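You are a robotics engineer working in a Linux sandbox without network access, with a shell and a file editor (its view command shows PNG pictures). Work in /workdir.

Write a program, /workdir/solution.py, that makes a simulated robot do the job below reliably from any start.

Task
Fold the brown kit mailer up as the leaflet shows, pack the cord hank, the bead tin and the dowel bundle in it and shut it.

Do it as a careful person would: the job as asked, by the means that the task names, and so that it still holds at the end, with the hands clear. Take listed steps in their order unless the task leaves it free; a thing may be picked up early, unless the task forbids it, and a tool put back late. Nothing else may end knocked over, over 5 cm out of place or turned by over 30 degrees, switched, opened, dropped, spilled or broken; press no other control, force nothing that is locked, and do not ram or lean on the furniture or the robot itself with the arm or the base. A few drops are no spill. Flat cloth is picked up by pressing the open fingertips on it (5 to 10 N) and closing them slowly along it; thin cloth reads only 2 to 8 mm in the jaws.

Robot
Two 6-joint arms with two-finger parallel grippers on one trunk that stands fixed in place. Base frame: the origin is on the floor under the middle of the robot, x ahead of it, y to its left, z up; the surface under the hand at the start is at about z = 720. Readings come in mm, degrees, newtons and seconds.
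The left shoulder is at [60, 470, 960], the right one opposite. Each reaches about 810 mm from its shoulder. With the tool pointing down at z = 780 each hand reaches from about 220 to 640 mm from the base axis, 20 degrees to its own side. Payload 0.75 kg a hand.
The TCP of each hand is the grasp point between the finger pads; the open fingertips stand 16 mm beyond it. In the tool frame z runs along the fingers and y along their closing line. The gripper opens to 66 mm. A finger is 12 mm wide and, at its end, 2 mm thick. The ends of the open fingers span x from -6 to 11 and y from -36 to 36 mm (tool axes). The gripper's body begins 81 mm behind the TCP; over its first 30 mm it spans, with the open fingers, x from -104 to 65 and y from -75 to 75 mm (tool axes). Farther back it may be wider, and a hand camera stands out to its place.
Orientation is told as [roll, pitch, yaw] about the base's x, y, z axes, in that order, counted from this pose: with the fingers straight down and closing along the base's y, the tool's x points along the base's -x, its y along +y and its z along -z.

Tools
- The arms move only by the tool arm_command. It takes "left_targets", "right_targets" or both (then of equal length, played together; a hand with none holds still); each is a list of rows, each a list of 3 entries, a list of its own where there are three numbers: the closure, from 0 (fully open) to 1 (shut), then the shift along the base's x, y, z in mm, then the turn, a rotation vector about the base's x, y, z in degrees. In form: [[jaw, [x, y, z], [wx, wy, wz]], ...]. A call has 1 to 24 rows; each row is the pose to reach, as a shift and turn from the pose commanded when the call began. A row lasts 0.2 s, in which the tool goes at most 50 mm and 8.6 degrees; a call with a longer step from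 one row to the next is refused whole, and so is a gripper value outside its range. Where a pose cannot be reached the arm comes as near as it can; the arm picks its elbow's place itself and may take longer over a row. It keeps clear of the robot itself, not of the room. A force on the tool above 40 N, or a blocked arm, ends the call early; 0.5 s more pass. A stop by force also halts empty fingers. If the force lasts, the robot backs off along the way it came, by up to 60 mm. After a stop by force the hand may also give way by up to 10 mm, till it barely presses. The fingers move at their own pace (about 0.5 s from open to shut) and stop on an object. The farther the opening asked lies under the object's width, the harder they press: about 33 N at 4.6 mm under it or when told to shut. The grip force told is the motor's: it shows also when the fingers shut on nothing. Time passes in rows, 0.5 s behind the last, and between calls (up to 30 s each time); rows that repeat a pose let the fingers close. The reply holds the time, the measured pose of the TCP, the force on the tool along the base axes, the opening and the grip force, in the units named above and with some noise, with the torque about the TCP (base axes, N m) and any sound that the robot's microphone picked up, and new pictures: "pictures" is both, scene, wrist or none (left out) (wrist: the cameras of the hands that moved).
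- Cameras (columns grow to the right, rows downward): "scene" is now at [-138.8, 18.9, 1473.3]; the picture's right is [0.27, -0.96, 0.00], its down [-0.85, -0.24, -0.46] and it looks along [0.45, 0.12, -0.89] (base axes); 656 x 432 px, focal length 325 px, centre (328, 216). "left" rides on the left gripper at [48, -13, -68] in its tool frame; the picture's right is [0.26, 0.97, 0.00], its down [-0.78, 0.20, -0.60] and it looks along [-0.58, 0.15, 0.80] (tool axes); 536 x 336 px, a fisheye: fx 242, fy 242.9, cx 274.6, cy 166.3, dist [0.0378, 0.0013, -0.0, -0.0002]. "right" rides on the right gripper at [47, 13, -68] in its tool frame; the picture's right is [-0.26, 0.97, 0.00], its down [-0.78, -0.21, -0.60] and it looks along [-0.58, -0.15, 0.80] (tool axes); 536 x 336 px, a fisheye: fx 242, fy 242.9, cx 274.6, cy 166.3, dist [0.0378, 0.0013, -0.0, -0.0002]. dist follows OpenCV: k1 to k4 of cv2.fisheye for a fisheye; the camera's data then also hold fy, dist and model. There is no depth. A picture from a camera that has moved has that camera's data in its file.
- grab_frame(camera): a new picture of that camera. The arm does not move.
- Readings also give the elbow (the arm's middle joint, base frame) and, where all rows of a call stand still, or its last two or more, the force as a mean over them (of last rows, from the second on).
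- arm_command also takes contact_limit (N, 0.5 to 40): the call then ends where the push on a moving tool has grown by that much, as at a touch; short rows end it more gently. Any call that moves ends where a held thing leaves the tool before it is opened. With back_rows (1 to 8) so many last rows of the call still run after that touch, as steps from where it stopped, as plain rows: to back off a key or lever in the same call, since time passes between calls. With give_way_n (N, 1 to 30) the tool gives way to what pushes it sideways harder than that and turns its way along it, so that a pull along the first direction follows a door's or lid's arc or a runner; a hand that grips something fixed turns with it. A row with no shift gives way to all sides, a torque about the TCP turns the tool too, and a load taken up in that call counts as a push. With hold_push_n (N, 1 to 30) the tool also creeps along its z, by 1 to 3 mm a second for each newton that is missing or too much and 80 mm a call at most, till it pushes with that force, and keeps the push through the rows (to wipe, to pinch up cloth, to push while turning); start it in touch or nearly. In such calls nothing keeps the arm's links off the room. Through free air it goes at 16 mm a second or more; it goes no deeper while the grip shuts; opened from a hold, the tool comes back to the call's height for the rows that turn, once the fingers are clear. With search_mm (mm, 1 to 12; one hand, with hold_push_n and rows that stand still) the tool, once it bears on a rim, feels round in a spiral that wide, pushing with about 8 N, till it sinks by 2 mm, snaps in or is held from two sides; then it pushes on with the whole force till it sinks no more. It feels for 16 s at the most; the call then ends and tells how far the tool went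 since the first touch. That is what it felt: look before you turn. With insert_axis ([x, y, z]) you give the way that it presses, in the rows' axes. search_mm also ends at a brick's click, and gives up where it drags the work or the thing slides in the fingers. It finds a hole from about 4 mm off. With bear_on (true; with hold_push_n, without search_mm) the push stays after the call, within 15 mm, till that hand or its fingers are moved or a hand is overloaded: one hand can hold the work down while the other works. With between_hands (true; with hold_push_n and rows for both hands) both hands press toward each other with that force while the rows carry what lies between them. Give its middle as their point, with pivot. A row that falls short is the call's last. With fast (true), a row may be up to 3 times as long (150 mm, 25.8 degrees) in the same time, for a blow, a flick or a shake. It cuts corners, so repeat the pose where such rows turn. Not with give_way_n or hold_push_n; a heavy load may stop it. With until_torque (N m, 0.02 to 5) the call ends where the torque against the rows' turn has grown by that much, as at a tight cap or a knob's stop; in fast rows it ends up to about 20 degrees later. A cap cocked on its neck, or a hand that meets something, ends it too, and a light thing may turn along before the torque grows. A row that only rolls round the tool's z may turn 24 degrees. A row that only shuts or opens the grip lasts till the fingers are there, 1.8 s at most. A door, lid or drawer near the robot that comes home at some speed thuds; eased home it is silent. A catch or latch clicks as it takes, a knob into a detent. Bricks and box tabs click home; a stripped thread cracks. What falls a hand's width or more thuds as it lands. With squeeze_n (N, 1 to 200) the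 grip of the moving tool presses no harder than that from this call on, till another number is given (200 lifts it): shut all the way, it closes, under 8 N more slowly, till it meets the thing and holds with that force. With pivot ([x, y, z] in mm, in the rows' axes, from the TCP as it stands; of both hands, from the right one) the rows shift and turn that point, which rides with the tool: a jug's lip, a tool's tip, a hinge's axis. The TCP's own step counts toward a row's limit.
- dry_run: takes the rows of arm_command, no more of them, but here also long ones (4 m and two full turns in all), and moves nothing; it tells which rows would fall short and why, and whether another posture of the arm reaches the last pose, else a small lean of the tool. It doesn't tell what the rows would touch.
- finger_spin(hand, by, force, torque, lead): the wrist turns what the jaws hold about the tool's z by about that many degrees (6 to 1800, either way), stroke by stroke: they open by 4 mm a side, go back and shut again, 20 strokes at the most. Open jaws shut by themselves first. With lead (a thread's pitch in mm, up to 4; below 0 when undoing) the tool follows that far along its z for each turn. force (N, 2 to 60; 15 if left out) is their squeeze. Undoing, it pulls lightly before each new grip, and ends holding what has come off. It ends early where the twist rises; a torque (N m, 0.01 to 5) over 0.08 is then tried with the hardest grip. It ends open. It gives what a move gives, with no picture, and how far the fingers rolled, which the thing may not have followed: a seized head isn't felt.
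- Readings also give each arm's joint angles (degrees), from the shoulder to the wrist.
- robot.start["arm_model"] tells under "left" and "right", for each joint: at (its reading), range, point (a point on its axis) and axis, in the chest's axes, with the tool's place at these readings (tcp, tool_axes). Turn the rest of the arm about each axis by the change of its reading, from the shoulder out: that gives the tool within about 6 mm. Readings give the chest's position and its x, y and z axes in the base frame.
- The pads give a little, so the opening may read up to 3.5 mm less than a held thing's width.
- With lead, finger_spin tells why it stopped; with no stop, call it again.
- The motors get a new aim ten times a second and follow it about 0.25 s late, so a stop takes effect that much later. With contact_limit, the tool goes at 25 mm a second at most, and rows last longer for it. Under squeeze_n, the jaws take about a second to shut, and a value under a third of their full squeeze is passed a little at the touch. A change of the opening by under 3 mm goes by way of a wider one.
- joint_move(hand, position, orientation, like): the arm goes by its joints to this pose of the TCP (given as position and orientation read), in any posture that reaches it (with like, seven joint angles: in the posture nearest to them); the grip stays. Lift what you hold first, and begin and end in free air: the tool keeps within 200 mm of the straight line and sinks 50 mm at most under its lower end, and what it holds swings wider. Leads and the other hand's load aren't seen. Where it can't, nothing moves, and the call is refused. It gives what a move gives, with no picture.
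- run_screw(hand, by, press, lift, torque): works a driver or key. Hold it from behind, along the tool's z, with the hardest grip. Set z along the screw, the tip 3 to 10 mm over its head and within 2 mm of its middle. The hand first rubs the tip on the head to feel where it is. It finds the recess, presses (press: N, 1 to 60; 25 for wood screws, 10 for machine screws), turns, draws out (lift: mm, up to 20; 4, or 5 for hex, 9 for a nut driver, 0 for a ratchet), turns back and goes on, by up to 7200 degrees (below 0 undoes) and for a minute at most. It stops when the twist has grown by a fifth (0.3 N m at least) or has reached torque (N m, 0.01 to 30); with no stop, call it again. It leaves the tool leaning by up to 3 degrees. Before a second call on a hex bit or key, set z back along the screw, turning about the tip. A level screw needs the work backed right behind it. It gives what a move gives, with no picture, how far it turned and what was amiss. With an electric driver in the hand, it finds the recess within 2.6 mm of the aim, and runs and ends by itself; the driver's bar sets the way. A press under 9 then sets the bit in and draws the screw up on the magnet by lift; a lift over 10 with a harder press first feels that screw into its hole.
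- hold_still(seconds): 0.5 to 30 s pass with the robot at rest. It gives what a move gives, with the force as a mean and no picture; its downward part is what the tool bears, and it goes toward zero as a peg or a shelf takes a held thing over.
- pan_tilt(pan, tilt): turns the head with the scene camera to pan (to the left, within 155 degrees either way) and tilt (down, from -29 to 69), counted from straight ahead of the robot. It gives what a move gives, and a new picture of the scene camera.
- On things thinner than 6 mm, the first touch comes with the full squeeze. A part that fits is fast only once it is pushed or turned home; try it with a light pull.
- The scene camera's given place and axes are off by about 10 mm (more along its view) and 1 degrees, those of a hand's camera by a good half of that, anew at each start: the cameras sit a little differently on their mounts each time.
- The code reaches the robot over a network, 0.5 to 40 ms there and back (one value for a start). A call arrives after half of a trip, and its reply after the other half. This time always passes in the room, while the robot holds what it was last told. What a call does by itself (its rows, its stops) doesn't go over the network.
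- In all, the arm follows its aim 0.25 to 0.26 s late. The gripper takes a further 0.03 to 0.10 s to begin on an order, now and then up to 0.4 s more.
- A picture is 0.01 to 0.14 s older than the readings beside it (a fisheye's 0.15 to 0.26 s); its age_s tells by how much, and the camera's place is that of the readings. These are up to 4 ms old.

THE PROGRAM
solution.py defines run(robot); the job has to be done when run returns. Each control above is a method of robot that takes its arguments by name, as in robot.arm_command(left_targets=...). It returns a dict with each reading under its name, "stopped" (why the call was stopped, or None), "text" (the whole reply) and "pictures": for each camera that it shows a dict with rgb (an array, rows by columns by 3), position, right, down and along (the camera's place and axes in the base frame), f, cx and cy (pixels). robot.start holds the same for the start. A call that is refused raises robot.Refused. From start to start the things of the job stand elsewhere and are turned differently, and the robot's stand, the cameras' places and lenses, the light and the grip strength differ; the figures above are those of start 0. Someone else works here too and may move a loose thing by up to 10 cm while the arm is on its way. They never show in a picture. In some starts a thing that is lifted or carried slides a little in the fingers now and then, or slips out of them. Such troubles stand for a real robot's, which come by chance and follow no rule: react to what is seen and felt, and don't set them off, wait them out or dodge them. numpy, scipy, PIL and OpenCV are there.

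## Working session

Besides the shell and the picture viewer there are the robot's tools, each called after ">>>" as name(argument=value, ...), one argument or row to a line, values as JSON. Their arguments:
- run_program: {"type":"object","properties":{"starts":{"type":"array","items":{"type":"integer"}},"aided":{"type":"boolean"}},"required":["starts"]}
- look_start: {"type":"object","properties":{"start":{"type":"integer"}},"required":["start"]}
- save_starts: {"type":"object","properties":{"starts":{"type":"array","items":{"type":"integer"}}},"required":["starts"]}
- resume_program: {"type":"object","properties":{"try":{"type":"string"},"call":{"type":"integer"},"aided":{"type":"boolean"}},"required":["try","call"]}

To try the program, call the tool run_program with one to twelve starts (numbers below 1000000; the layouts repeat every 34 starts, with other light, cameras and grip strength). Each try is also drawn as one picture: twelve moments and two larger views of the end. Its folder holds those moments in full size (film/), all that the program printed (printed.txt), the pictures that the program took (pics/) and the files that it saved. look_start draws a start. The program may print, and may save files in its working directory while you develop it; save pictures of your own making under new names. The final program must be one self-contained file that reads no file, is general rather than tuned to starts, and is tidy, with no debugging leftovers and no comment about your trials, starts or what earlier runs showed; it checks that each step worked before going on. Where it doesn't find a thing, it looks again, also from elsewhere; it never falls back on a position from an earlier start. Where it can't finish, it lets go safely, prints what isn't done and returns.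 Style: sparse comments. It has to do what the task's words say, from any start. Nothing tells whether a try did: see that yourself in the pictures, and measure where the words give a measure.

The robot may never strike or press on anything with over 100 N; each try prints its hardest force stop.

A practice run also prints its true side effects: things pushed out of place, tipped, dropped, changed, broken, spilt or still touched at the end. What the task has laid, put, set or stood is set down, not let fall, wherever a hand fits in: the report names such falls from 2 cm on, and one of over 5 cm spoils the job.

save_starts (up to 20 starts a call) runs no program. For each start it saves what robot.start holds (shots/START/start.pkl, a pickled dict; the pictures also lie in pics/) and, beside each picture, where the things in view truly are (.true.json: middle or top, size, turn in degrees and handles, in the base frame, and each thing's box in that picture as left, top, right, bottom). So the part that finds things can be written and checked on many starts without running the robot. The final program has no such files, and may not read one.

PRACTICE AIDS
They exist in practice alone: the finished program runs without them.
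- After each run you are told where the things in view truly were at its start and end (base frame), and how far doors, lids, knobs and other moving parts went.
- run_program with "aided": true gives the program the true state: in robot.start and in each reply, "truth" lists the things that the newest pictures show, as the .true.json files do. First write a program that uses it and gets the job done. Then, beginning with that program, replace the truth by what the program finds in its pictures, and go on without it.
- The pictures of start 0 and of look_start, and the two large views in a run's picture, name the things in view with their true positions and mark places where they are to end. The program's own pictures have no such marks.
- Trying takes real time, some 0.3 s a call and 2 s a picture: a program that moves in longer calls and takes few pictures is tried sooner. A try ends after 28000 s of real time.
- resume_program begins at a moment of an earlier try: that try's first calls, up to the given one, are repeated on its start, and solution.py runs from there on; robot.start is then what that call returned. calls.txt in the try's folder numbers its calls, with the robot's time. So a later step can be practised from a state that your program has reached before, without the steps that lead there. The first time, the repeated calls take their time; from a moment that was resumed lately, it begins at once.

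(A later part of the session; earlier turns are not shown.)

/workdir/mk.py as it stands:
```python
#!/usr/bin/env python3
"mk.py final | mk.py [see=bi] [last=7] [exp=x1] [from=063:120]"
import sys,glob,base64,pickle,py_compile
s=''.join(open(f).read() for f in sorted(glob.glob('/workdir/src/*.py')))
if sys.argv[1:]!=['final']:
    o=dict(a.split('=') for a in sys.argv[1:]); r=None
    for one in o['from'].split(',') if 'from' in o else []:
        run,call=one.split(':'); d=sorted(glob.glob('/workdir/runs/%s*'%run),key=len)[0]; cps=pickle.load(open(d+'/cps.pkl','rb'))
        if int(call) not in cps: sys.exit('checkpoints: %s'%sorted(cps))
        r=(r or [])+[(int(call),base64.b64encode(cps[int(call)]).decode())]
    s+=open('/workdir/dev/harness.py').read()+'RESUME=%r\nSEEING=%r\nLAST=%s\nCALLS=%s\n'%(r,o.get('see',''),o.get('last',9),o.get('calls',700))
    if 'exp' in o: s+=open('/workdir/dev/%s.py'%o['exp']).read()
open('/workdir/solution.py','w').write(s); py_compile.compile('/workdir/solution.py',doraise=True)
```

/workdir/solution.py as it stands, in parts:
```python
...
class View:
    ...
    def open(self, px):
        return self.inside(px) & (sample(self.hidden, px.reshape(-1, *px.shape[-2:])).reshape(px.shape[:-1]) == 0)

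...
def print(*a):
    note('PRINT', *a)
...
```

>>> resume_program(
  try="087_start334",
  call=164,
  aided=true,
)

```text
start 334: the program ran to its end; ended at 504 s after 50 calls; force stops 0; side effects: none; picture: runs/090_start334/film.png
truly, at the start (base frame, mm): brown kit mailer middle [326.0, 22.0, 721.0], turned -55.0 degrees; cord hank middle [483.0, 303.0, 730.0], turned -61.0 degrees; brown kit mailer inside top [330.0, 24.0, 723.0], turned -55.0 degrees; bead tin middle [403.0, 270.0, 730.0], turned 175.0 degrees; dowel bundle middle [526.0, -211.0, 728.0], turned -119.0 degrees; brown kit mailer left lid wing middle [402.0, 202.0, 721.0], turned to 0.0 degrees (shut 90.0, open 0.0); brown kit mailer left back ear middle [328.0, 162.0, 721.0], turned to 0.0 degrees (shut 90.0, open 0.0); brown kit mailer left wall top middle [237.0, 149.0, 721.0], turned to 0.0 degrees (shut 90.0, open 0.0); brown kit mailer left inner wall middle [219.0, 175.0, 721.0], turned to 0.0 degrees (shut 90.0, open 0.0); brown kit mailer left outer wall middle [256.0, 122.0, 721.0], turned to -0.0 degrees (shut 90.0, open 0.0); yellow cord peg middle [327.0, 417.0, 730.0], turned -90.0 degrees; brown kit mailer lid middle [461.0, 117.0, 721.0], turned to -0.0 degrees (shut 90.0, open 0.0); brown kit mailer back wall middle [394.0, 70.0, 721.0], turned to -0.0 degrees (shut 90.0, open 0.0); brown kit mailer front wall middle [259.0, -26.0, 721.0], turned to 0.0 degrees (shut 90.0, open 0.0); brown kit mailer right front ear middle [325.0, -118.0, 721.0], turned to -0.0 degrees (shut 90.0, open 0.0); brown kit mailer tuck flap middle [524.0, 162.0, 721.0], turned to -0.0 degrees (shut 90.0, open 0.0)
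truly, at the end (base frame, mm): brown kit mailer middle [401.0, 6.0, 722.0], turned -88.0 degrees; cord hank middle [481.0, 326.0, 730.0], turned -91.0 degrees; brown kit mailer inside top [405.0, 6.0, 723.0], turned -88.0 degrees; bead tin middle [408.0, 306.0, 730.0], turned 176.0 degrees; dowel bundle middle [522.0, -286.0, 728.0], turned -136.0 degrees; brown kit mailer left lid wing middle [457.0, 112.0, 832.0], turned to 0.5 degrees (shut 90.0, open 0.0); brown kit mailer right front ear middle [349.0, -109.0, 749.0], turned to -2.1 degrees (shut 90.0, open 0.0); brown kit mailer left front ear middle [339.0, 117.0, 749.0], turned to -5.6 degrees (shut 90.0, open 0.0); brown kit mailer right lid wing middle [466.0, -94.0, 832.0], turned to -3.8 degrees (shut 90.0, open 0.0); brown kit mailer tuck flap middle [461.0, 9.0, 909.0], turned to -0.5 degrees (shut 90.0, open 0.0); brown kit mailer right wall top middle [407.0, -149.0, 722.0], turned to 1.3 degrees (shut 90.0, open 0.0); brown kit mailer left wall top middle [395.0, 161.0, 722.0], turned to 1.1 degrees (shut 90.0, open 0.0); brown kit mailer right inner wall middle [409.0, -180.0, 723.0], turned to 1.2 degrees (shut 90.0, open 0.0); brown kit mailer right outer wall middle [406.0, -116.0, 721.0], turned to -0.0 degrees (shut 90.0, open 0.0); brown kit mailer left outer wall middle [397.0, 129.0, 721.0], turned to -0.0 degrees (shut 90.0, open 0.0); brown kit mailer left inner wall middle [394.0, 193.0, 723.0], turned to 0.8 degrees (shut 90.0, open 0.0)
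truly, parts that move: brown kit mailer left lid wing turns from 90 (shut) to 0 (open) degrees: 0 at the start, 0 to 0.5 on the way, 0.5 at the end; brown kit mailer left back ear turns from 90 (shut) to 0 (open) degrees: 0 at the start, -7.4 to 0 on the way, -7.3 at the end; brown kit mailer left wall top turns from 90 (shut) to 0 (open) degrees: 0 at the start, -0.6 to 1.3 on the way, 1.1 at the end; brown kit mailer left inner wall turns from 90 (shut) to 0 (open) degrees: 0 at the start, 0 to 1.4 on the way, 0.8 at the end; brown kit mailer left outer wall turns from 90 (shut) to 0 (open) degrees: -0 at the start, -2.6 to 0.2 on the way, -0 at the end; brown kit mailer lid turns from 90 (shut) to 0 (open) degrees: -0 at the start, -0 to 7.5 on the way, 5.8 at the end; brown kit mailer back wall turns from 90 (shut) to 0 (open) degrees: -0 at the start, -0 to 85.9 on the way, 84.3 at the end; brown kit mailer front wall turns from 90 (shut) to 0 (open) degrees: 0 at the start, 0 to 144.2 on the way, 86 at the end
```

>>> resume_program(
  try="087_start334",
  call=148,
  aided=true,
)

```text
start 334: the program ran to its end; ended at 464 s after 53 calls; force stops 0; side effects: none; picture: runs/091_start334/film.png
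truly, at the start (base frame, mm): brown kit mailer middle [326.0, 22.0, 721.0], turned -55.0 degrees; cord hank middle [483.0, 303.0, 730.0], turned -61.0 degrees; brown kit mailer inside top [330.0, 24.0, 723.0], turned -55.0 degrees; bead tin middle [403.0, 270.0, 730.0], turned 175.0 degrees; dowel bundle middle [526.0, -211.0, 728.0], turned -119.0 degrees; brown kit mailer left lid wing middle [402.0, 202.0, 721.0], turned to 0.0 degrees (shut 90.0, open 0.0); brown kit mailer left back ear middle [328.0, 162.0, 721.0], turned to 0.0 degrees (shut 90.0, open 0.0); brown kit mailer left wall top middle [237.0, 149.0, 721.0], turned to 0.0 degrees (shut 90.0, open 0.0); brown kit mailer left inner wall middle [219.0, 175.0, 721.0], turned to 0.0 degrees (shut 90.0, open 0.0); brown kit mailer left outer wall middle [256.0, 122.0, 721.0], turned to -0.0 degrees (shut 90.0, open 0.0); yellow cord peg middle [327.0, 417.0, 730.0], turned -90.0 degrees; brown kit mailer lid middle [461.0, 117.0, 721.0], turned to -0.0 degrees (shut 90.0, open 0.0); brown kit mailer back wall middle [394.0, 70.0, 721.0], turned to -0.0 degrees (shut 90.0, open 0.0); brown kit mailer front wall middle [259.0, -26.0, 721.0], turned to 0.0 degrees (shut 90.0, open 0.0); brown kit mailer right front ear middle [325.0, -118.0, 721.0], turned to -0.0 degrees (shut 90.0, open 0.0); brown kit mailer tuck flap middle [524.0, 162.0, 721.0], turned to -0.0 degrees (shut 90.0, open 0.0)
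truly, at the end (base frame, mm): brown kit mailer middle [397.0, 6.0, 722.0], turned -89.0 degrees; cord hank middle [481.0, 326.0, 730.0], turned -91.0 degrees; brown kit mailer inside top [401.0, 7.0, 723.0], turned -89.0 degrees; bead tin middle [408.0, 306.0, 730.0], turned 176.0 degrees; dowel bundle middle [522.0, -286.0, 728.0], turned -136.0 degrees; brown kit mailer right front ear middle [341.0, -108.0, 749.0], turned to -2.6 degrees (shut 90.0, open 0.0); brown kit mailer left front ear middle [338.0, 119.0, 749.0], turned to -0.5 degrees (shut 90.0, open 0.0); brown kit mailer left lid wing middle [468.0, 111.0, 831.0], turned to 0.5 degrees (shut 90.0, open 0.0); brown kit mailer right lid wing middle [472.0, -96.0, 831.0], turned to -3.1 degrees (shut 90.0, open 0.0); brown kit mailer left wall top middle [395.0, 161.0, 722.0], turned to 1.3 degrees (shut 90.0, open 0.0); brown kit mailer right wall top middle [399.0, -148.0, 722.0], turned to 1.3 degrees (shut 90.0, open 0.0); brown kit mailer left outer wall middle [395.0, 129.0, 721.0], turned to -0.0 degrees (shut 90.0, open 0.0); brown kit mailer left inner wall middle [394.0, 193.0, 723.0], turned to 0.7 degrees (shut 90.0, open 0.0); brown kit mailer right inner wall middle [399.0, -180.0, 723.0], turned to 1.3 degrees (shut 90.0, open 0.0); brown kit mailer right outer wall middle [398.0, -116.0, 722.0], turned to 0.0 degrees (shut 90.0, open 0.0); brown kit mailer tuck flap middle [479.0, 8.0, 907.0], turned to -0.5 degrees (shut 90.0, open 0.0)
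truly, parts that move: brown kit mailer left lid wing turns from 90 (shut) to 0 (open) degrees: 0 at the start, 0 to 0.6 on the way, 0.5 at the end; brown kit mailer left back ear turns from 90 (shut) to 0 (open) degrees: 0 at the start, -19.5 to 0.3 on the way, -8.1 at the end; brown kit mailer left wall top turns from 90 (shut) to 0 (open) degrees: 0 at the start, -0.8 to 1.4 on the way, 1.3 at the end; brown kit mailer left inner wall turns from 90 (shut) to 0 (open) degrees: 0 at the start, 0 to 1 on the way, 0.7 at the end; brown kit mailer left outer wall turns from 90 (shut) to 0 (open) degrees: -0 at the start, -0.7 to 0.2 on the way, -0 at the end; brown kit mailer lid turns from 90 (shut) to 0 (open) degrees: -0 at the start, -0 to 7.5 on the way, 4.9 at the end; brown kit mailer back wall turns from 90 (shut) to 0 (open) degrees: -0 at the start, -0 to 97.9 on the way, 78.1 at the end; brown kit mailer front wall turns from 90 (shut) to 0 (open) degrees: 0 at the start, 0 to 142.3 on the way, 84.8 at the end
```

```bash
cd /workdir && for r in 090 091; do cut -c1-220 runs/${r}_start334/out.txt; python3 dev/lg.py ${r}_start334 150 185 'Lid|rW|B' | grep -E 'flatten' | cut -c1-170; done
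```

```text
175 seen [399.   9.   0.]  s0.81 B=82 Lid=11(6) rW=-1(-4)
198 seen [400.  11.   1.]  s0.83 F=48(48) rFE=23(20)
214 seen [404.  12.   3.]  s0.88 F=86(86) lFE=-5(-6) rFE=-2(-2)
== END
169 flatten_wing:1302 R(46 -101 113.5)e(-0 1 -1)f(-4 -4 2)g60 box 396 2 722 -1/0 Lid=8 rW=40
170 flatten_wing:1303 R(67 -107 114.7)e(4 -4 -1)f(-8 -3 2)g2 box 397 3 724 -1/0 Lid=6 rW=-21
171 flatten_wing:1304 R(55 -163 150.4)e(3 1 0)f(7 3 -5)g40 box 397 3 722 -1/0 rW=-4
164 seen [397.   9.  -0.]  s0.85 B=75 Lid=9(3) rBE=2(-8) rW=-1(-3)
186 seen [398.  12.   1.]  s0.85 F=47(46) rFE=21(19)
201 seen [400.  12.   1.]  s0.88 F=85(85) lFE=-1(-0) rFE=-3(-3)
== END
158 flatten_wing:1302 R(62 -105 115.1)e(-0 -1 1)f(8 4 -6)g60 box 395 3 722 -1/0 Lid=7 rW=38
159 flatten_wing:1303 R(85 -108 110.4)e(7 -5 -1)f(-10 -4 3)g2 box 395 3 722 -1/0 Lid=3 rW=-22
160 flatten_wing:1304 R(81 -166 145.9)e(4 0 -2)f(9 3 -5)g40 box 395 3 722 -1/0 rW=-3
```

```bash
cd /workdir && rm -rf src_092 && cp -r src src_092 && ./mk.py final && python3 - <<'E'
import ast,re
s=open('/workdir/solution.py').read(); t=ast.parse(s)
defs=[n.name for n in ast.walk(t) if isinstance(n,(ast.FunctionDef,ast.ClassDef))]
tops=[x.id for n in t.body if isinstance(n,ast.Assign) for tg in n.targets for x in ast.walk(tg) if isinstance(x,ast.Name)]
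imps=[(a.asname or a.name) for n in t.body if isinstance(n,(ast.Import,ast.ImportFrom)) for a in n.names]
print('unused:',[d for d in set(defs+tops+imps) if len(re.findall(r'\b'+d+r'\b',s))<2 and not d.startswith('__')])
print('io:',re.findall(r'.*(?:open\(|truth|pickle|imwrite|imread|np\.load|np\.save).*',s))
print(len(s.split('\n')),'lines, longest',max(map(len,s.split('\n'))))
print(*[l.strip()[:170] for l in s.split('\n') if 'print(' in l],sep='\n')
E
grep -l 'left the tool' runs/08[4-7]_*/out.txt | wc -l; grep -h 'left the tool' runs/08[4-7]_*/out.txt | grep -E "put|take|park|pack" | head
```

```text
unused: ['run']
io: ['    def open(self, px):', '        ok = (before.min(0) > -2.5) & ~flush & (gap > -12) & (size > 1) & view.open(px)', '                score[i] += np.where(view.open(px), fall, .3) @ edges.weight', "        sharp = np.float32(view.open(px) * np.minimum(1, view.data['f'] * away[..., 2] / (away ** 2).sum(-1)))", '        green, shown = g - (r + b) / 2, view.open(px)']
1956 lines, longest 154
def footprint(name, place, rim=0.):
things = np.vstack([footprint(name, place) for name, place in self.places.items()])
near = [footprint(n, p) + 14 * UP for n, p in self.places.items() if n != name]
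others = [footprint(n, p, 10) for n, p in self.places.items() if n != name]
points = footprint(name, Frame(x, y, yaw))
print('%s: %s' % (what, trouble))
return tree.query(footprint(name, place))[0].min() > 7 and stretch < 575
print('%s: %s' % (what, trouble))
print('Stopped: %s. Not done: %s.' % (trouble, '; '.join(what for what, _ in Job.STEPS[i:])))
print('The mailer is folded, packed and shut.')
28
```

>>> run_program(
  starts=[1020,1023,1026,1029,1032,1035,1038,1041,1044,1047,1048,1052],
)

```text
start 1020: the program ran to its end; ended at 1253 s after 495 calls; force stops 0; side effects: none; picture: runs/092_start1020/film.png
truly, at the start (base frame, mm): brown kit mailer middle [267.0, 48.0, 721.0], turned -91.0 degrees; cord hank middle [363.0, 245.0, 730.0], turned 143.0 degrees; brown kit mailer inside top [271.0, 48.0, 723.0], turned -91.0 degrees; bead tin middle [518.0, 270.0, 730.0], turned -143.0 degrees; dowel bundle middle [355.0, -247.0, 728.0], turned 6.0 degrees; brown kit mailer left back ear middle [352.0, 160.0, 721.0], turned to 0.0 degrees (shut 90.0, open 0.0); brown kit mailer left wall top middle [271.0, 203.0, 721.0], turned to 0.0 degrees (shut 90.0, open 0.0); brown kit mailer left inner wall middle [271.0, 234.0, 721.0], turned to 0.0 degrees (shut 90.0, open 0.0); brown kit mailer left outer wall middle [270.0, 170.0, 721.0], turned to -0.0 degrees (shut 90.0, open 0.0); brown kit mailer left lid wing middle [435.0, 147.0, 721.0], turned to 0.0 degrees (shut 90.0, open 0.0); brown kit mailer right back ear middle [347.0, -68.0, 721.0], turned to 0.0 degrees (shut 90.0, open 0.0); yellow cord peg middle [327.0, 367.0, 730.0], turned -90.0 degrees; brown kit mailer right outer wall middle [265.0, -75.0, 721.0], turned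 to -0.0 degrees (shut 90.0, open 0.0); brown kit mailer right lid wing middle [430.0, -59.0, 721.0], turned to 0.0 degrees (shut 90.0, open 0.0); brown kit mailer back wall middle [351.0, 46.0, 721.0], turned to -0.0 degrees (shut 90.0, open 0.0); brown kit mailer right wall top middle [264.0, -107.0, 721.0], turned to 0.0 degrees (shut 90.0, open 0.0)
truly, at the end (base frame, mm): brown kit mailer left wall top middle [408.0, 103.0, 779.0], turned to 91.9 degrees (shut 90.0, open 0.0); brown kit mailer right wall top middle [410.0, -77.0, 779.0], turned to 93.4 degrees (shut 90.0, open 0.0); brown kit mailer left front ear middle [375.0, 103.0, 751.0], turned to 89.4 degrees (shut 90.0, open 0.0); brown kit mailer right front ear middle [377.0, -77.0, 751.0], turned to 89.4 degrees (shut 90.0, open 0.0); brown kit mailer left outer wall middle [408.0, 107.0, 751.0], turned to 89.5 degrees (shut 90.0, open 0.0); brown kit mailer left lid wing middle [408.0, 95.0, 756.0], turned to 91.2 degrees (shut 90.0, open 0.0); brown kit mailer right lid wing middle [410.0, -69.0, 756.0], turned to 90.4 degrees (shut 90.0, open 0.0); brown kit mailer left inner wall middle [408.0, 99.0, 751.0], turned to 87.4 degrees (shut 90.0, open 0.0); brown kit mailer right outer wall middle [410.0, -80.0, 751.0], turned to 89.5 degrees (shut 90.0, open 0.0); brown kit mailer right inner wall middle [410.0, -73.0, 751.0], turned to 85.9 degrees (shut 90.0, open 0.0); brown kit mailer lid middle [409.0, 13.0, 777.0], turned to 91.2 degrees (shut 90.0, open 0.0); brown kit mailer front wall middle [352.0, 12.0, 750.0], turned to 84.8 degrees (shut 90.0, open 0.0); brown kit mailer tuck flap middle [357.0, 13.0, 749.0], turned to 88.2 degrees (shut 90.0, open 0.0); brown kit mailer back wall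 middle [462.0, 14.0, 751.0], turned to 91.3 degrees (shut 90.0, open 0.0); yellow cord peg middle [327.0, 367.0, 730.0], turned -90.0 degrees; yellow swag cord middle [239.0, 435.0, 724.0]
truly, parts that move: brown kit mailer left back ear turns from 90 (shut) to 0 (open) degrees: 0 at the start, -19.1 to 143.6 on the way, 89.4 at the end; brown kit mailer left wall top turns from 90 (shut) to 0 (open) degrees: 0 at the start, -0.9 to 98 on the way, 91.9 at the end; brown kit mailer left inner wall turns from 90 (shut) to 0 (open) degrees: 0 at the start, 0 to 109.1 on the way, 87.4 at the end; brown kit mailer left outer wall turns from 90 (shut) to 0 (open) degrees: -0 at the start, -1.1 to 90.5 on the way, 89.5 at the end; brown kit mailer left lid wing turns from 90 (shut) to 0 (open) degrees: 0 at the start, -2.2 to 153.9 on the way, 91.2 at the end; brown kit mailer right back ear turns from 90 (shut) to 0 (open) degrees: 0 at the start, -19.1 to 144.1 on the way, 89.5 at the end; brown kit mailer right outer wall turns from 90 (shut) to 0 (open) degrees: -0 at the start, -2.2 to 90.6 on the way, 89.5 at the end; brown kit mailer right lid wing turns from 90 (shut) to 0 (open) degrees: 0 at the start, -13.5 to 152.5 on the way, 90.4 at the end
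lift the lid: a flap slid off the right fingertip
The mailer is folded, packed and shut.

start 1023: the program ran to its end; ended at 1362 s after 539 calls; force stops 0; side effects: none; picture: runs/092_start1023/film.png
truly, at the start (base frame, mm): brown kit mailer middle [308.0, 97.0, 721.0], turned -78.0 degrees; cord hank middle [514.0, 314.0, 730.0], turned -18.0 degrees; brown kit mailer inside top [312.0, 98.0, 723.0], turned -78.0 degrees; bead tin middle [319.0, 347.0, 730.0], turned 48.0 degrees; dowel bundle middle [378.0, -204.0, 728.0], turned -136.0 degrees; brown kit mailer right outer wall middle [333.0, -23.0, 721.0], turned to -0.0 degrees (shut 90.0, open 0.0); brown kit mailer right wall top middle [340.0, -55.0, 721.0], turned to 0.0 degrees (shut 90.0, open 0.0); brown kit mailer right back ear middle [412.0, 2.0, 721.0], turned to 0.0 degrees (shut 90.0, open 0.0); brown kit mailer right inner wall middle [347.0, -86.0, 721.0], turned to 0.0 degrees (shut 90.0, open 0.0); brown kit mailer right front ear middle [252.0, -31.0, 721.0], turned to -0.0 degrees (shut 90.0, open 0.0); brown kit mailer back wall middle [390.0, 114.0, 721.0], turned to -0.0 degrees (shut 90.0, open 0.0); brown kit mailer right lid wing middle [491.0, 30.0, 721.0], turned to 0.0 degrees (shut 90.0, open 0.0); brown kit mailer front wall middle [227.0, 80.0, 721.0], turned to 0.0 degrees (shut 90.0, open 0.0); brown kit mailer lid middle [469.0, 130.0, 721.0], turned to -0.0 degrees (shut 90.0, open 0.0); yellow cord peg middle [327.0, 417.0, 730.0], turned -90.0 degrees; green cord peg middle [492.0, 468.0, 730.0], turned -90.0 degrees
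truly, at the end (base frame, mm): brown kit mailer right wall top middle [388.0, -70.0, 780.0], turned to 89.0 degrees (shut 90.0, open 0.0); brown kit mailer left wall top middle [395.0, 110.0, 780.0], turned to 88.5 degrees (shut 90.0, open 0.0); brown kit mailer right front ear middle [354.0, -69.0, 752.0], turned to 89.4 degrees (shut 90.0, open 0.0); brown kit mailer left front ear middle [362.0, 111.0, 752.0], turned to 89.6 degrees (shut 90.0, open 0.0); brown kit mailer right outer wall middle [388.0, -74.0, 751.0], turned to 89.5 degrees (shut 90.0, open 0.0); brown kit mailer right lid wing middle [389.0, -61.0, 756.0], turned to 93.2 degrees (shut 90.0, open 0.0); brown kit mailer right inner wall middle [388.0, -67.0, 751.0], turned to 90.3 degrees (shut 90.0, open 0.0); brown kit mailer left lid wing middle [395.0, 102.0, 756.0], turned to 89.4 degrees (shut 90.0, open 0.0); brown kit mailer left outer wall middle [395.0, 113.0, 751.0], turned to 89.5 degrees (shut 90.0, open 0.0); brown kit mailer left inner wall middle [395.0, 106.0, 751.0], turned to 90.8 degrees (shut 90.0, open 0.0); brown kit mailer lid middle [392.0, 20.0, 777.0], turned to 91.2 degrees (shut 90.0, open 0.0); brown kit mailer front wall middle [334.0, 22.0, 750.0], turned to 83.8 degrees (shut 90.0, open 0.0); brown kit mailer tuck flap middle [340.0, 22.0, 749.0], turned to 88.2 degrees (shut 90.0, open 0.0); brown kit mailer back wall middle [445.0, 18.0, 751.0], turned to 91.3 degrees (shut 90.0, open 0.0); yellow cord peg middle [327.0, 417.0, 730.0], turned -90.0 degrees; yellow swag cord middle [239.0, 485.0, 724.0]
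truly, parts that move: brown kit mailer right outer wall turns from 90 (shut) to 0 (open) degrees: -0 at the start, -1.9 to 90.7 on the way, 89.5 at the end; brown kit mailer right wall top turns from 90 (shut) to 0 (open) degrees: 0 at the start, -0.8 to 98.1 on the way, 89 at the end; brown kit mailer right back ear turns from 90 (shut) to 0 (open) degrees: 0 at the start, -18.8 to 147.2 on the way, 89.4 at the end; brown kit mailer right inner wall turns from 90 (shut) to 0 (open) degrees: 0 at the start, 0 to 109.2 on the way, 90.3 at the end; brown kit mailer right front ear turns from 90 (shut) to 0 (open) degrees: -0 at the start, -20.8 to 156.4 on the way, 89.4 at the end; brown kit mailer back wall turns from 90 (shut) to 0 (open) degrees: -0 at the start, -0 to 97 on the way, 91.3 at the end; brown kit mailer right lid wing turns from 90 (shut) to 0 (open) degrees: 0 at the start, -17 to 157.9 on the way, 93.2 at the end; brown kit mailer front wall turns from 90 (shut) to 0 (open) degrees: 0 at the start, 0 to 145.1 on the way, 83.8 at the end
pack the cord hank: the cord hank is not in the fingers
The mailer is folded, packed and shut.

start 1026: the program ran to its end; ended at 1182 s after 499 calls; force stops 1, the hardest at 40 N; side effects: none; picture: runs/092_start1026/film.png
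truly, at the start (base frame, mm): brown kit mailer middle [314.0, -36.0, 721.0], turned -109.0 degrees; cord hank middle [506.0, 164.0, 730.0], turned 173.0 degrees; brown kit mailer inside top [318.0, -38.0, 723.0], turned -109.0 degrees; bead tin middle [449.0, 292.0, 730.0], turned 12.0 degrees; dowel bundle middle [495.0, -322.0, 728.0], turned 64.0 degrees; brown kit mailer right back ear middle [353.0, -171.0, 721.0], turned to 0.0 degrees (shut 90.0, open 0.0); brown kit mailer right outer wall middle [273.0, -152.0, 721.0], turned to -0.0 degrees (shut 90.0, open 0.0); brown kit mailer back wall middle [392.0, -64.0, 721.0], turned to -0.0 degrees (shut 90.0, open 0.0); brown kit mailer right wall top middle [262.0, -182.0, 721.0], turned to 0.0 degrees (shut 90.0, open 0.0); brown kit mailer left wall top middle [365.0, 110.0, 721.0], turned to 0.0 degrees (shut 90.0, open 0.0); brown kit mailer left outer wall middle [355.0, 79.0, 721.0], turned to -0.0 degrees (shut 90.0, open 0.0); brown kit mailer left front ear middle [275.0, 98.0, 721.0], turned to -0.0 degrees (shut 90.0, open 0.0); brown kit mailer left inner wall middle [376.0, 140.0, 721.0], turned to 0.0 degrees (shut 90.0, open 0.0); brown kit mailer right inner wall middle [252.0, -212.0, 721.0], turned to 0.0 degrees (shut 90.0, open 0.0); brown kit mailer right front ear middle [199.0, -116.0, 721.0], turned to -0.0 degrees (shut 90.0, open 0.0); brown kit mailer right lid wing middle [435.0, -189.0, 721.0], turned to 0.0 degrees (shut 90.0, open 0.0)
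truly, at the end (base frame, mm): brown kit mailer right wall top middle [376.0, -100.0, 780.0], turned to 87.9 degrees (shut 90.0, open 0.0); brown kit mailer left wall top middle [383.0, 81.0, 780.0], turned to 88.2 degrees (shut 90.0, open 0.0); brown kit mailer right front ear middle [342.0, -98.0, 752.0], turned to 89.4 degrees (shut 90.0, open 0.0); brown kit mailer left front ear middle [349.0, 82.0, 752.0], turned to 89.5 degrees (shut 90.0, open 0.0); brown kit mailer right lid wing middle [376.0, -92.0, 756.0], turned to 88.9 degrees (shut 90.0, open 0.0); brown kit mailer right outer wall middle [375.0, -103.0, 751.0], turned to 89.5 degrees (shut 90.0, open 0.0); brown kit mailer right inner wall middle [376.0, -96.0, 751.0], turned to 91.4 degrees (shut 90.0, open 0.0); brown kit mailer left lid wing middle [383.0, 72.0, 756.0], turned to 92.5 degrees (shut 90.0, open 0.0); brown kit mailer left outer wall middle [383.0, 84.0, 751.0], turned to 89.5 degrees (shut 90.0, open 0.0); brown kit mailer left inner wall middle [382.0, 77.0, 751.0], turned to 91.1 degrees (shut 90.0, open 0.0); brown kit mailer lid middle [379.0, -9.0, 777.0], turned to 91.2 degrees (shut 90.0, open 0.0); brown kit mailer front wall middle [322.0, -7.0, 750.0], turned to 83.8 degrees (shut 90.0, open 0.0); brown kit mailer tuck flap middle [328.0, -7.0, 749.0], turned to 88.2 degrees (shut 90.0, open 0.0); brown kit mailer back wall middle [432.0, -12.0, 751.0], turned to 91.3 degrees (shut 90.0, open 0.0); yellow cord peg middle [377.0, 367.0, 730.0], turned -90.0 degrees; yellow swag cord middle [289.0, 435.0, 724.0]
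truly, parts that move: brown kit mailer right back ear turns from 90 (shut) to 0 (open) degrees: 0 at the start, -18.7 to 143.7 on the way, 89.4 at the end; brown kit mailer right outer wall turns from 90 (shut) to 0 (open) degrees: -0 at the start, -0.8 to 90.5 on the way, 89.5 at the end; brown kit mailer back wall turns from 90 (shut) to 0 (open) degrees: -0 at the start, -0.1 to 97.7 on the way, 91.3 at the end; brown kit mailer right wall top turns from 90 (shut) to 0 (open) degrees: 0 at the start, -0.8 to 93.3 on the way, 87.9 at the end; brown kit mailer left wall top turns from 90 (shut) to 0 (open) degrees: 0 at the start, -0.9 to 93.3 on the way, 88.2 at the end; brown kit mailer left outer wall turns from 90 (shut) to 0 (open) degrees: -0 at the start, -0.7 to 90.9 on the way, 89.5 at the end; brown kit mailer left front ear turns from 90 (shut) to 0 (open) degrees: -0 at the start, -6.7 to 150 on the way, 89.5 at the end; brown kit mailer left inner wall turns from 90 (shut) to 0 (open) degrees: 0 at the start, 0 to 108.6 on the way, 91.1 at the end
slide the mailer into place: stopped in row 5 (right hand): the force on the tool passed its limit at 40 N (the readings are from after the stop); the commanded pose is now the measured one
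pack the cord hank: the cord hank is not in the fingers
The mailer is folded, packed and shut.

start 1029: the program ran to its end; ended at 1189 s after 485 calls; force stops 0; side effects: none; picture: runs/092_start1029/film.png
truly, at the start (base frame, mm): brown kit mailer middle [326.0, 46.0, 721.0], turned -85.0 degrees; cord hank middle [383.0, 362.0, 730.0], turned -64.0 degrees; brown kit mailer inside top [330.0, 47.0, 723.0], turned -85.0 degrees; bead tin middle [496.0, 369.0, 730.0], turned 176.0 degrees; dowel bundle middle [532.0, -147.0, 728.0], turned -83.0 degrees; brown kit mailer right outer wall middle [338.0, -76.0, 721.0], turned to -0.0 degrees (shut 90.0, open 0.0); brown kit mailer right back ear middle [418.0, -59.0, 721.0], turned to 0.0 degrees (shut 90.0, open 0.0); brown kit mailer back wall middle [409.0, 54.0, 721.0], turned to -0.0 degrees (shut 90.0, open 0.0); brown kit mailer right wall top middle [341.0, -108.0, 721.0], turned to 0.0 degrees (shut 90.0, open 0.0); brown kit mailer right front ear middle [256.0, -74.0, 721.0], turned to -0.0 degrees (shut 90.0, open 0.0); brown kit mailer front wall middle [244.0, 39.0, 721.0], turned to 0.0 degrees (shut 90.0, open 0.0); brown kit mailer right inner wall middle [344.0, -139.0, 721.0], turned to 0.0 degrees (shut 90.0, open 0.0); brown kit mailer right lid wing middle [500.0, -41.0, 721.0], turned to 0.0 degrees (shut 90.0, open 0.0); brown kit mailer lid middle [490.0, 62.0, 721.0], turned to -0.0 degrees (shut 90.0, open 0.0); brown kit mailer left inner wall middle [309.0, 232.0, 721.0], turned to 0.0 degrees (shut 90.0, open 0.0); brown kit mailer left wall top middle [312.0, 201.0, 721.0], turned to 0.0 degrees (shut 90.0, open 0.0)
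truly, at the end (base frame, mm): brown kit mailer left wall top middle [390.0, 98.0, 780.0], turned to 90.0 degrees (shut 90.0, open 0.0); brown kit mailer right wall top middle [391.0, -82.0, 779.0], turned to 90.5 degrees (shut 90.0, open 0.0); brown kit mailer left front ear middle [357.0, 98.0, 751.0], turned to 89.4 degrees (shut 90.0, open 0.0); brown kit mailer right front ear middle [358.0, -82.0, 751.0], turned to 89.5 degrees (shut 90.0, open 0.0); brown kit mailer left outer wall middle [390.0, 101.0, 751.0], turned to 89.5 degrees (shut 90.0, open 0.0); brown kit mailer left lid wing middle [391.0, 90.0, 756.0], turned to 90.8 degrees (shut 90.0, open 0.0); brown kit mailer left inner wall middle [390.0, 94.0, 751.0], turned to 89.3 degrees (shut 90.0, open 0.0); brown kit mailer right lid wing middle [392.0, -74.0, 756.0], turned to 90.3 degrees (shut 90.0, open 0.0); brown kit mailer right outer wall middle [391.0, -86.0, 751.0], turned to 89.5 degrees (shut 90.0, open 0.0); brown kit mailer right inner wall middle [391.0, -78.0, 751.0], turned to 88.8 degrees (shut 90.0, open 0.0); brown kit mailer lid middle [391.0, 8.0, 777.0], turned to 91.2 degrees (shut 90.0, open 0.0); brown kit mailer front wall middle [334.0, 8.0, 750.0], turned to 84.1 degrees (shut 90.0, open 0.0); brown kit mailer tuck flap middle [339.0, 8.0, 749.0], turned to 88.2 degrees (shut 90.0, open 0.0); brown kit mailer back wall middle [444.0, 8.0, 751.0], turned to 91.3 degrees (shut 90.0, open 0.0); yellow cord peg middle [377.0, 467.0, 730.0], turned -90.0 degrees; yellow swag cord middle [289.0, 535.0, 724.0]
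truly, parts that move: brown kit mailer right outer wall turns from 90 (shut) to 0 (open) degrees: -0 at the start, -0.4 to 90.7 on the way, 89.5 at the end; brown kit mailer right back ear turns from 90 (shut) to 0 (open) degrees: 0 at the start, -19.8 to 143.7 on the way, 89.5 at the end; brown kit mailer back wall turns from 90 (shut) to 0 (open) degrees: -0 at the start, -0 to 96.5 on the way, 91.3 at the end; brown kit mailer right wall top turns from 90 (shut) to 0 (open) degrees: 0 at the start, -0.8 to 96 on the way, 90.5 at the end; brown kit mailer right front ear turns from 90 (shut) to 0 (open) degrees: -0 at the start, -14.8 to 151.7 on the way, 89.5 at the end; brown kit mailer front wall turns from 90 (shut) to 0 (open) degrees: 0 at the start, 0 to 142.6 on the way, 84.1 at the end; brown kit mailer right inner wall turns from 90 (shut) to 0 (open) degrees: 0 at the start, 0 to 108.6 on the way, 88.8 at the end; brown kit mailer right lid wing turns from 90 (shut) to 0 (open) degrees: 0 at the start, -15.2 to 152.4 on the way, 90.3 at the end
move the dowel bundle out of the way: the dowel bundle is not in the fingers
The mailer is folded, packed and shut.

start 1032: the program ran to its end; ended at 1251 s after 504 calls; force stops 1, the hardest at 40 N; side effects: none; picture: runs/092_start1032/film.png
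truly, at the start (base frame, mm): brown kit mailer middle [351.0, 23.0, 721.0], turned -99.0 degrees; cord hank middle [561.0, 195.0, 730.0], turned 16.0 degrees; brown kit mailer inside top [355.0, 23.0, 723.0], turned -99.0 degrees; bead tin middle [461.0, 411.0, 730.0], turned 26.0 degrees; dowel bundle middle [554.0, -204.0, 728.0], turned -41.0 degrees; green cord peg middle [542.0, 468.0, 730.0], turned -90.0 degrees; yellow cord peg middle [377.0, 417.0, 730.0], turned -90.0 degrees; green swag cord middle [472.0, 510.0, 725.0]; brown kit mailer right wall top middle [325.0, -130.0, 721.0], turned to 0.0 degrees (shut 90.0, open 0.0); brown kit mailer right outer wall middle [331.0, -98.0, 721.0], turned to -0.0 degrees (shut 90.0, open 0.0); brown kit mailer right inner wall middle [320.0, -161.0, 721.0], turned to 0.0 degrees (shut 90.0, open 0.0); brown kit mailer left inner wall middle [381.0, 207.0, 721.0], turned to 0.0 degrees (shut 90.0, open 0.0); brown kit mailer right back ear middle [413.0, -102.0, 721.0], turned to 0.0 degrees (shut 90.0, open 0.0); brown kit mailer right front ear middle [252.0, -76.0, 721.0], turned to -0.0 degrees (shut 90.0, open 0.0); green cord peg middle [542.0, 552.0, 730.0], turned -90.0 degrees; brown kit mailer left wall top middle [376.0, 176.0, 721.0], turned to 0.0 degrees (shut 90.0, open 0.0)
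truly, at the end (base frame, mm): brown kit mailer left wall top middle [420.0, 108.0, 779.0], turned to 91.1 degrees (shut 90.0, open 0.0); brown kit mailer right wall top middle [418.0, -72.0, 780.0], turned to 90.1 degrees (shut 90.0, open 0.0); brown kit mailer left front ear middle [387.0, 109.0, 751.0], turned to 89.4 degrees (shut 90.0, open 0.0); brown kit mailer right front ear middle [385.0, -72.0, 751.0], turned to 89.4 degrees (shut 90.0, open 0.0); brown kit mailer left lid wing middle [421.0, 100.0, 756.0], turned to 89.7 degrees (shut 90.0, open 0.0); brown kit mailer left outer wall middle [420.0, 112.0, 751.0], turned to 89.5 degrees (shut 90.0, open 0.0); brown kit mailer right lid wing middle [418.0, -63.0, 756.0], turned to 91.1 degrees (shut 90.0, open 0.0); brown kit mailer right outer wall middle [418.0, -75.0, 751.0], turned to 89.5 degrees (shut 90.0, open 0.0); brown kit mailer left inner wall middle [420.0, 105.0, 751.0], turned to 88.2 degrees (shut 90.0, open 0.0); brown kit mailer right inner wall middle [418.0, -68.0, 751.0], turned to 89.2 degrees (shut 90.0, open 0.0); brown kit mailer lid middle [419.0, 18.0, 777.0], turned to 91.2 degrees (shut 90.0, open 0.0); brown kit mailer front wall middle [362.0, 19.0, 750.0], turned to 84.2 degrees (shut 90.0, open 0.0); brown kit mailer tuck flap middle [367.0, 19.0, 749.0], turned to 88.2 degrees (shut 90.0, open 0.0); brown kit mailer back wall middle [472.0, 17.0, 751.0], turned to 91.3 degrees (shut 90.0, open 0.0); yellow cord peg middle [377.0, 417.0, 730.0], turned -90.0 degrees; yellow swag cord middle [289.0, 485.0, 724.0]
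truly, parts that move: brown kit mailer right wall top turns from 90 (shut) to 0 (open) degrees: 0 at the start, -0.6 to 98.9 on the way, 90.1 at the end; brown kit mailer right outer wall turns from 90 (shut) to 0 (open) degrees: -0 at the start, -1.4 to 90.5 on the way, 89.5 at the end; brown kit mailer right inner wall turns from 90 (shut) to 0 (open) degrees: 0 at the start, 0 to 108.4 on the way, 89.2 at the end; brown kit mailer left inner wall turns from 90 (shut) to 0 (open) degrees: 0 at the start, 0 to 108.9 on the way, 88.2 at the end; brown kit mailer right back ear turns from 90 (shut) to 0 (open) degrees: 0 at the start, -19.3 to 147.1 on the way, 89.5 at the end; brown kit mailer right front ear turns from 90 (shut) to 0 (open) degrees: -0 at the start, -23 to 149.8 on the way, 89.4 at the end; brown kit mailer left wall top turns from 90 (shut) to 0 (open) degrees: 0 at the start, -0.8 to 98.2 on the way, 91.1 at the end; brown kit mailer left front ear turns from 90 (shut) to 0 (open) degrees: -0 at the start, -22.3 to 147.3 on the way, 89.4 at the end
lift the lid: a flap slid off the right fingertip
lift the front wall: stopped in row 5 (left hand): the force on the tool passed its limit at 40 N (the readings are from after the stop); the commanded pose is now the measured one
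The mailer is folded, packed and shut.

start 1035: the program ran to its end; ended at 1226 s after 513 calls; force stops 2, the hardest at 40 N; side effects: none; picture: runs/092_start1035/film.png
truly, at the start (base frame, mm): brown kit mailer middle [263.0, -130.0, 721.0], turned -108.0 degrees; cord hank middle [404.0, 172.0, 730.0], turned -134.0 degrees; brown kit mailer inside top [267.0, -131.0, 723.0], turned -108.0 degrees; bead tin middle [480.0, 22.0, 730.0], turned 38.0 degrees; dowel bundle middle [415.0, -389.0, 728.0], turned 65.0 degrees; brown kit mailer right lid wing middle [390.0, -278.0, 721.0], turned to 0.0 degrees (shut 90.0, open 0.0); brown kit mailer left outer wall middle [300.0, -13.0, 721.0], turned to -0.0 degrees (shut 90.0, open 0.0); brown kit mailer left wall top middle [310.0, 18.0, 721.0], turned to 0.0 degrees (shut 90.0, open 0.0); brown kit mailer left inner wall middle [320.0, 48.0, 721.0], turned to 0.0 degrees (shut 90.0, open 0.0); brown kit mailer left front ear middle [220.0, 3.0, 721.0], turned to -0.0 degrees (shut 90.0, open 0.0); brown kit mailer right back ear middle [307.0, -263.0, 721.0], turned to 0.0 degrees (shut 90.0, open 0.0); brown kit mailer left back ear middle [375.0, -46.0, 721.0], turned to 0.0 degrees (shut 90.0, open 0.0); brown kit mailer right inner wall middle [207.0, -308.0, 721.0], turned to 0.0 degrees (shut 90.0, open 0.0); brown kit mailer right wall top middle [217.0, -278.0, 721.0], turned to 0.0 degrees (shut 90.0, open 0.0); brown kit mailer front wall middle [184.0, -105.0, 721.0], turned to 0.0 degrees (shut 90.0, open 0.0); brown kit mailer right outer wall middle [226.0, -247.0, 721.0], turned to -0.0 degrees (shut 90.0, open 0.0)
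truly, at the end (base frame, mm): brown kit mailer left wall top middle [406.0, 85.0, 780.0], turned to 89.4 degrees (shut 90.0, open 0.0); brown kit mailer right wall top middle [416.0, -95.0, 780.0], turned to 90.2 degrees (shut 90.0, open 0.0); brown kit mailer left front ear middle [373.0, 83.0, 751.0], turned to 89.4 degrees (shut 90.0, open 0.0); brown kit mailer right front ear middle [384.0, -97.0, 751.0], turned to 89.4 degrees (shut 90.0, open 0.0); brown kit mailer left outer wall middle [405.0, 89.0, 751.0], turned to 89.5 degrees (shut 90.0, open 0.0); brown kit mailer left lid wing middle [407.0, 76.0, 756.0], turned to 93.3 degrees (shut 90.0, open 0.0); brown kit mailer left inner wall middle [406.0, 82.0, 751.0], turned to 89.8 degrees (shut 90.0, open 0.0); brown kit mailer right outer wall middle [417.0, -98.0, 751.0], turned to 89.5 degrees (shut 90.0, open 0.0); brown kit mailer right lid wing middle [416.0, -85.0, 756.0], turned to 94.2 degrees (shut 90.0, open 0.0); brown kit mailer right inner wall middle [416.0, -91.0, 751.0], turned to 89.1 degrees (shut 90.0, open 0.0); brown kit mailer lid middle [411.0, -5.0, 777.0], turned to 91.2 degrees (shut 90.0, open 0.0); yellow cord peg middle [327.0, 267.0, 730.0], turned -90.0 degrees; brown kit mailer front wall middle [355.0, -8.0, 750.0], turned to 85.4 degrees (shut 90.0, open 0.0); brown kit mailer tuck flap middle [360.0, -8.0, 749.0], turned to 88.2 degrees (shut 90.0, open 0.0); brown kit mailer back wall middle [464.0, -2.0, 751.0], turned to 91.3 degrees (shut 90.0, open 0.0); yellow swag cord middle [239.0, 335.0, 724.0]
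truly, parts that move: brown kit mailer right lid wing turns from 90 (shut) to 0 (open) degrees: 0 at the start, -16.3 to 158.7 on the way, 94.2 at the end; brown kit mailer left outer wall turns from 90 (shut) to 0 (open) degrees: -0 at the start, -0.3 to 90.5 on the way, 89.5 at the end; brown kit mailer left wall top turns from 90 (shut) to 0 (open) degrees: 0 at the start, -0.7 to 98.1 on the way, 89.4 at the end; brown kit mailer left inner wall turns from 90 (shut) to 0 (open) degrees: 0 at the start, 0 to 108.8 on the way, 89.8 at the end; brown kit mailer left front ear turns from 90 (shut) to 0 (open) degrees: -0 at the start, -19.6 to 148.5 on the way, 89.4 at the end; brown kit mailer right back ear turns from 90 (shut) to 0 (open) degrees: 0 at the start, -21.1 to 141.7 on the way, 89.5 at the end; brown kit mailer left back ear turns from 90 (shut) to 0 (open) degrees: 0 at the start, -21.1 to 146.8 on the way, 89.4 at the end; brown kit mailer right inner wall turns from 90 (shut) to 0 (open) degrees: 0 at the start, 0 to 108.9 on the way, 89.1 at the end
slide the mailer into place: stopped in row 4 (right hand): the force on the tool passed its limit at 40 N (the readings are from after the stop); the commanded pose is now the measured one
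slide the mailer into place: stopped in row 4 (right hand): the force on the tool passed its limit at 40 N (the readings are from after the stop); the commanded pose is now the measured one
The mailer is folded, packed and shut.

start 1038: the program ran to its end; ended at 1226 s after 498 calls; force stops 0; side effects: none; picture: runs/092_start1038/film.png
truly, at the start (base frame, mm): brown kit mailer middle [298.0, -60.0, 721.0], turned -74.0 degrees; cord hank middle [483.0, 176.0, 730.0], turned 139.0 degrees; brown kit mailer inside top [302.0, -59.0, 723.0], turned -74.0 degrees; bead tin middle [374.0, 189.0, 730.0], turned -100.0 degrees; dowel bundle middle [495.0, -381.0, 728.0], turned 143.0 degrees; brown kit mailer right inner wall middle [349.0, -240.0, 721.0], turned to 0.0 degrees (shut 90.0, open 0.0); brown kit mailer right wall top middle [340.0, -209.0, 721.0], turned to 0.0 degrees (shut 90.0, open 0.0); brown kit mailer right outer wall middle [332.0, -178.0, 721.0], turned to -0.0 degrees (shut 90.0, open 0.0); brown kit mailer right back ear middle [408.0, -147.0, 721.0], turned to 0.0 degrees (shut 90.0, open 0.0); brown kit mailer right front ear middle [251.0, -191.0, 721.0], turned to -0.0 degrees (shut 90.0, open 0.0); brown kit mailer left back ear middle [346.0, 72.0, 721.0], turned to 0.0 degrees (shut 90.0, open 0.0); brown kit mailer left outer wall middle [265.0, 58.0, 721.0], turned to -0.0 degrees (shut 90.0, open 0.0); brown kit mailer left wall top middle [256.0, 89.0, 721.0], turned to 0.0 degrees (shut 90.0, open 0.0); brown kit mailer left lid wing middle [429.0, 84.0, 721.0], turned to 0.0 degrees (shut 90.0, open 0.0); brown kit mailer left inner wall middle [248.0, 120.0, 721.0], turned to 0.0 degrees (shut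 90.0, open 0.0); brown kit mailer right lid wing middle [485.0, -114.0, 721.0], turned to 0.0 degrees (shut 90.0, open 0.0)
truly, at the end (base frame, mm): brown kit mailer left wall top middle [393.0, 60.0, 780.0], turned to 89.3 degrees (shut 90.0, open 0.0); brown kit mailer right wall top middle [395.0, -121.0, 780.0], turned to 89.6 degrees (shut 90.0, open 0.0); brown kit mailer right front ear middle [361.0, -121.0, 751.0], turned to 89.4 degrees (shut 90.0, open 0.0); brown kit mailer left front ear middle [360.0, 59.0, 751.0], turned to 89.5 degrees (shut 90.0, open 0.0); brown kit mailer left outer wall middle [393.0, 63.0, 751.0], turned to 89.5 degrees (shut 90.0, open 0.0); brown kit mailer right outer wall middle [395.0, -124.0, 751.0], turned to 89.5 degrees (shut 90.0, open 0.0); brown kit mailer left lid wing middle [395.0, 49.0, 756.0], turned to 95.4 degrees (shut 90.0, open 0.0); brown kit mailer right lid wing middle [396.0, -112.0, 756.0], turned to 91.4 degrees (shut 90.0, open 0.0); brown kit mailer left inner wall middle [393.0, 56.0, 751.0], turned to 90.0 degrees (shut 90.0, open 0.0); brown kit mailer right inner wall middle [395.0, -117.0, 751.0], turned to 89.7 degrees (shut 90.0, open 0.0); brown kit mailer lid middle [396.0, -31.0, 777.0], turned to 92.5 degrees (shut 90.0, open 0.0); brown kit mailer front wall middle [337.0, -31.0, 750.0], turned to 83.9 degrees (shut 90.0, open 0.0); brown kit mailer tuck flap middle [343.0, -31.0, 749.0], turned to 86.8 degrees (shut 90.0, open 0.0); brown kit mailer back wall middle [448.0, -30.0, 751.0], turned to 90.1 degrees (shut 90.0, open 0.0); yellow cord peg middle [327.0, 317.0, 730.0], turned -90.0 degrees; yellow swag cord middle [239.0, 385.0, 724.0]
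truly, parts that move: brown kit mailer right inner wall turns from 90 (shut) to 0 (open) degrees: 0 at the start, 0 to 109.4 on the way, 89.7 at the end; brown kit mailer right wall top turns from 90 (shut) to 0 (open) degrees: 0 at the start, -0.9 to 92.6 on the way, 89.6 at the end; brown kit mailer right outer wall turns from 90 (shut) to 0 (open) degrees: -0 at the start, -1.5 to 91.1 on the way, 89.5 at the end; brown kit mailer right back ear turns from 90 (shut) to 0 (open) degrees: 0 at the start, -18.6 to 142.4 on the way, 89.4 at the end; brown kit mailer right front ear turns from 90 (shut) to 0 (open) degrees: -0 at the start, -10 to 154.4 on the way, 89.4 at the end; brown kit mailer left back ear turns from 90 (shut) to 0 (open) degrees: 0 at the start, -18.6 to 149.2 on the way, 89.5 at the end; brown kit mailer left outer wall turns from 90 (shut) to 0 (open) degrees: -0 at the start, -0.2 to 91.1 on the way, 89.5 at the end; brown kit mailer left wall top turns from 90 (shut) to 0 (open) degrees: 0 at the start, -0.9 to 92.2 on the way, 89.3 at the end
pack the cord hank: the cord hank is not in the fingers
The mailer is folded, packed and shut.

start 1041: the program ran to its end; ended at 1217 s after 496 calls; force stops 0; side effects: none; picture: runs/092_start1041/film.png
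truly, at the start (base frame, mm): brown kit mailer middle [315.0, -25.0, 721.0], turned -100.0 degrees; cord hank middle [464.0, 184.0, 730.0], turned 1.0 degrees; brown kit mailer inside top [319.0, -26.0, 723.0], turned -100.0 degrees; bead tin middle [563.0, 276.0, 730.0], turned 22.0 degrees; dowel bundle middle [330.0, -298.0, 728.0], turned -32.0 degrees; brown kit mailer left inner wall middle [347.0, 159.0, 721.0], turned to 0.0 degrees (shut 90.0, open 0.0); brown kit mailer left wall top middle [341.0, 128.0, 721.0], turned to 0.0 degrees (shut 90.0, open 0.0); brown kit mailer left outer wall middle [336.0, 96.0, 721.0], turned to -0.0 degrees (shut 90.0, open 0.0); brown kit mailer left back ear middle [415.0, 73.0, 721.0], turned to 0.0 degrees (shut 90.0, open 0.0); brown kit mailer left front ear middle [254.0, 101.0, 721.0], turned to -0.0 degrees (shut 90.0, open 0.0); yellow cord peg middle [327.0, 367.0, 730.0], turned -90.0 degrees; brown kit mailer right outer wall middle [295.0, -146.0, 721.0], turned to -0.0 degrees (shut 90.0, open 0.0); brown kit mailer right wall top middle [289.0, -178.0, 721.0], turned to 0.0 degrees (shut 90.0, open 0.0); brown kit mailer right back ear middle [377.0, -151.0, 721.0], turned to 0.0 degrees (shut 90.0, open 0.0); brown kit mailer right inner wall middle [284.0, -209.0, 721.0], turned to 0.0 degrees (shut 90.0, open 0.0); brown kit mailer right front ear middle [216.0, -123.0, 721.0], turned to -0.0 degrees (shut 90.0, open 0.0)
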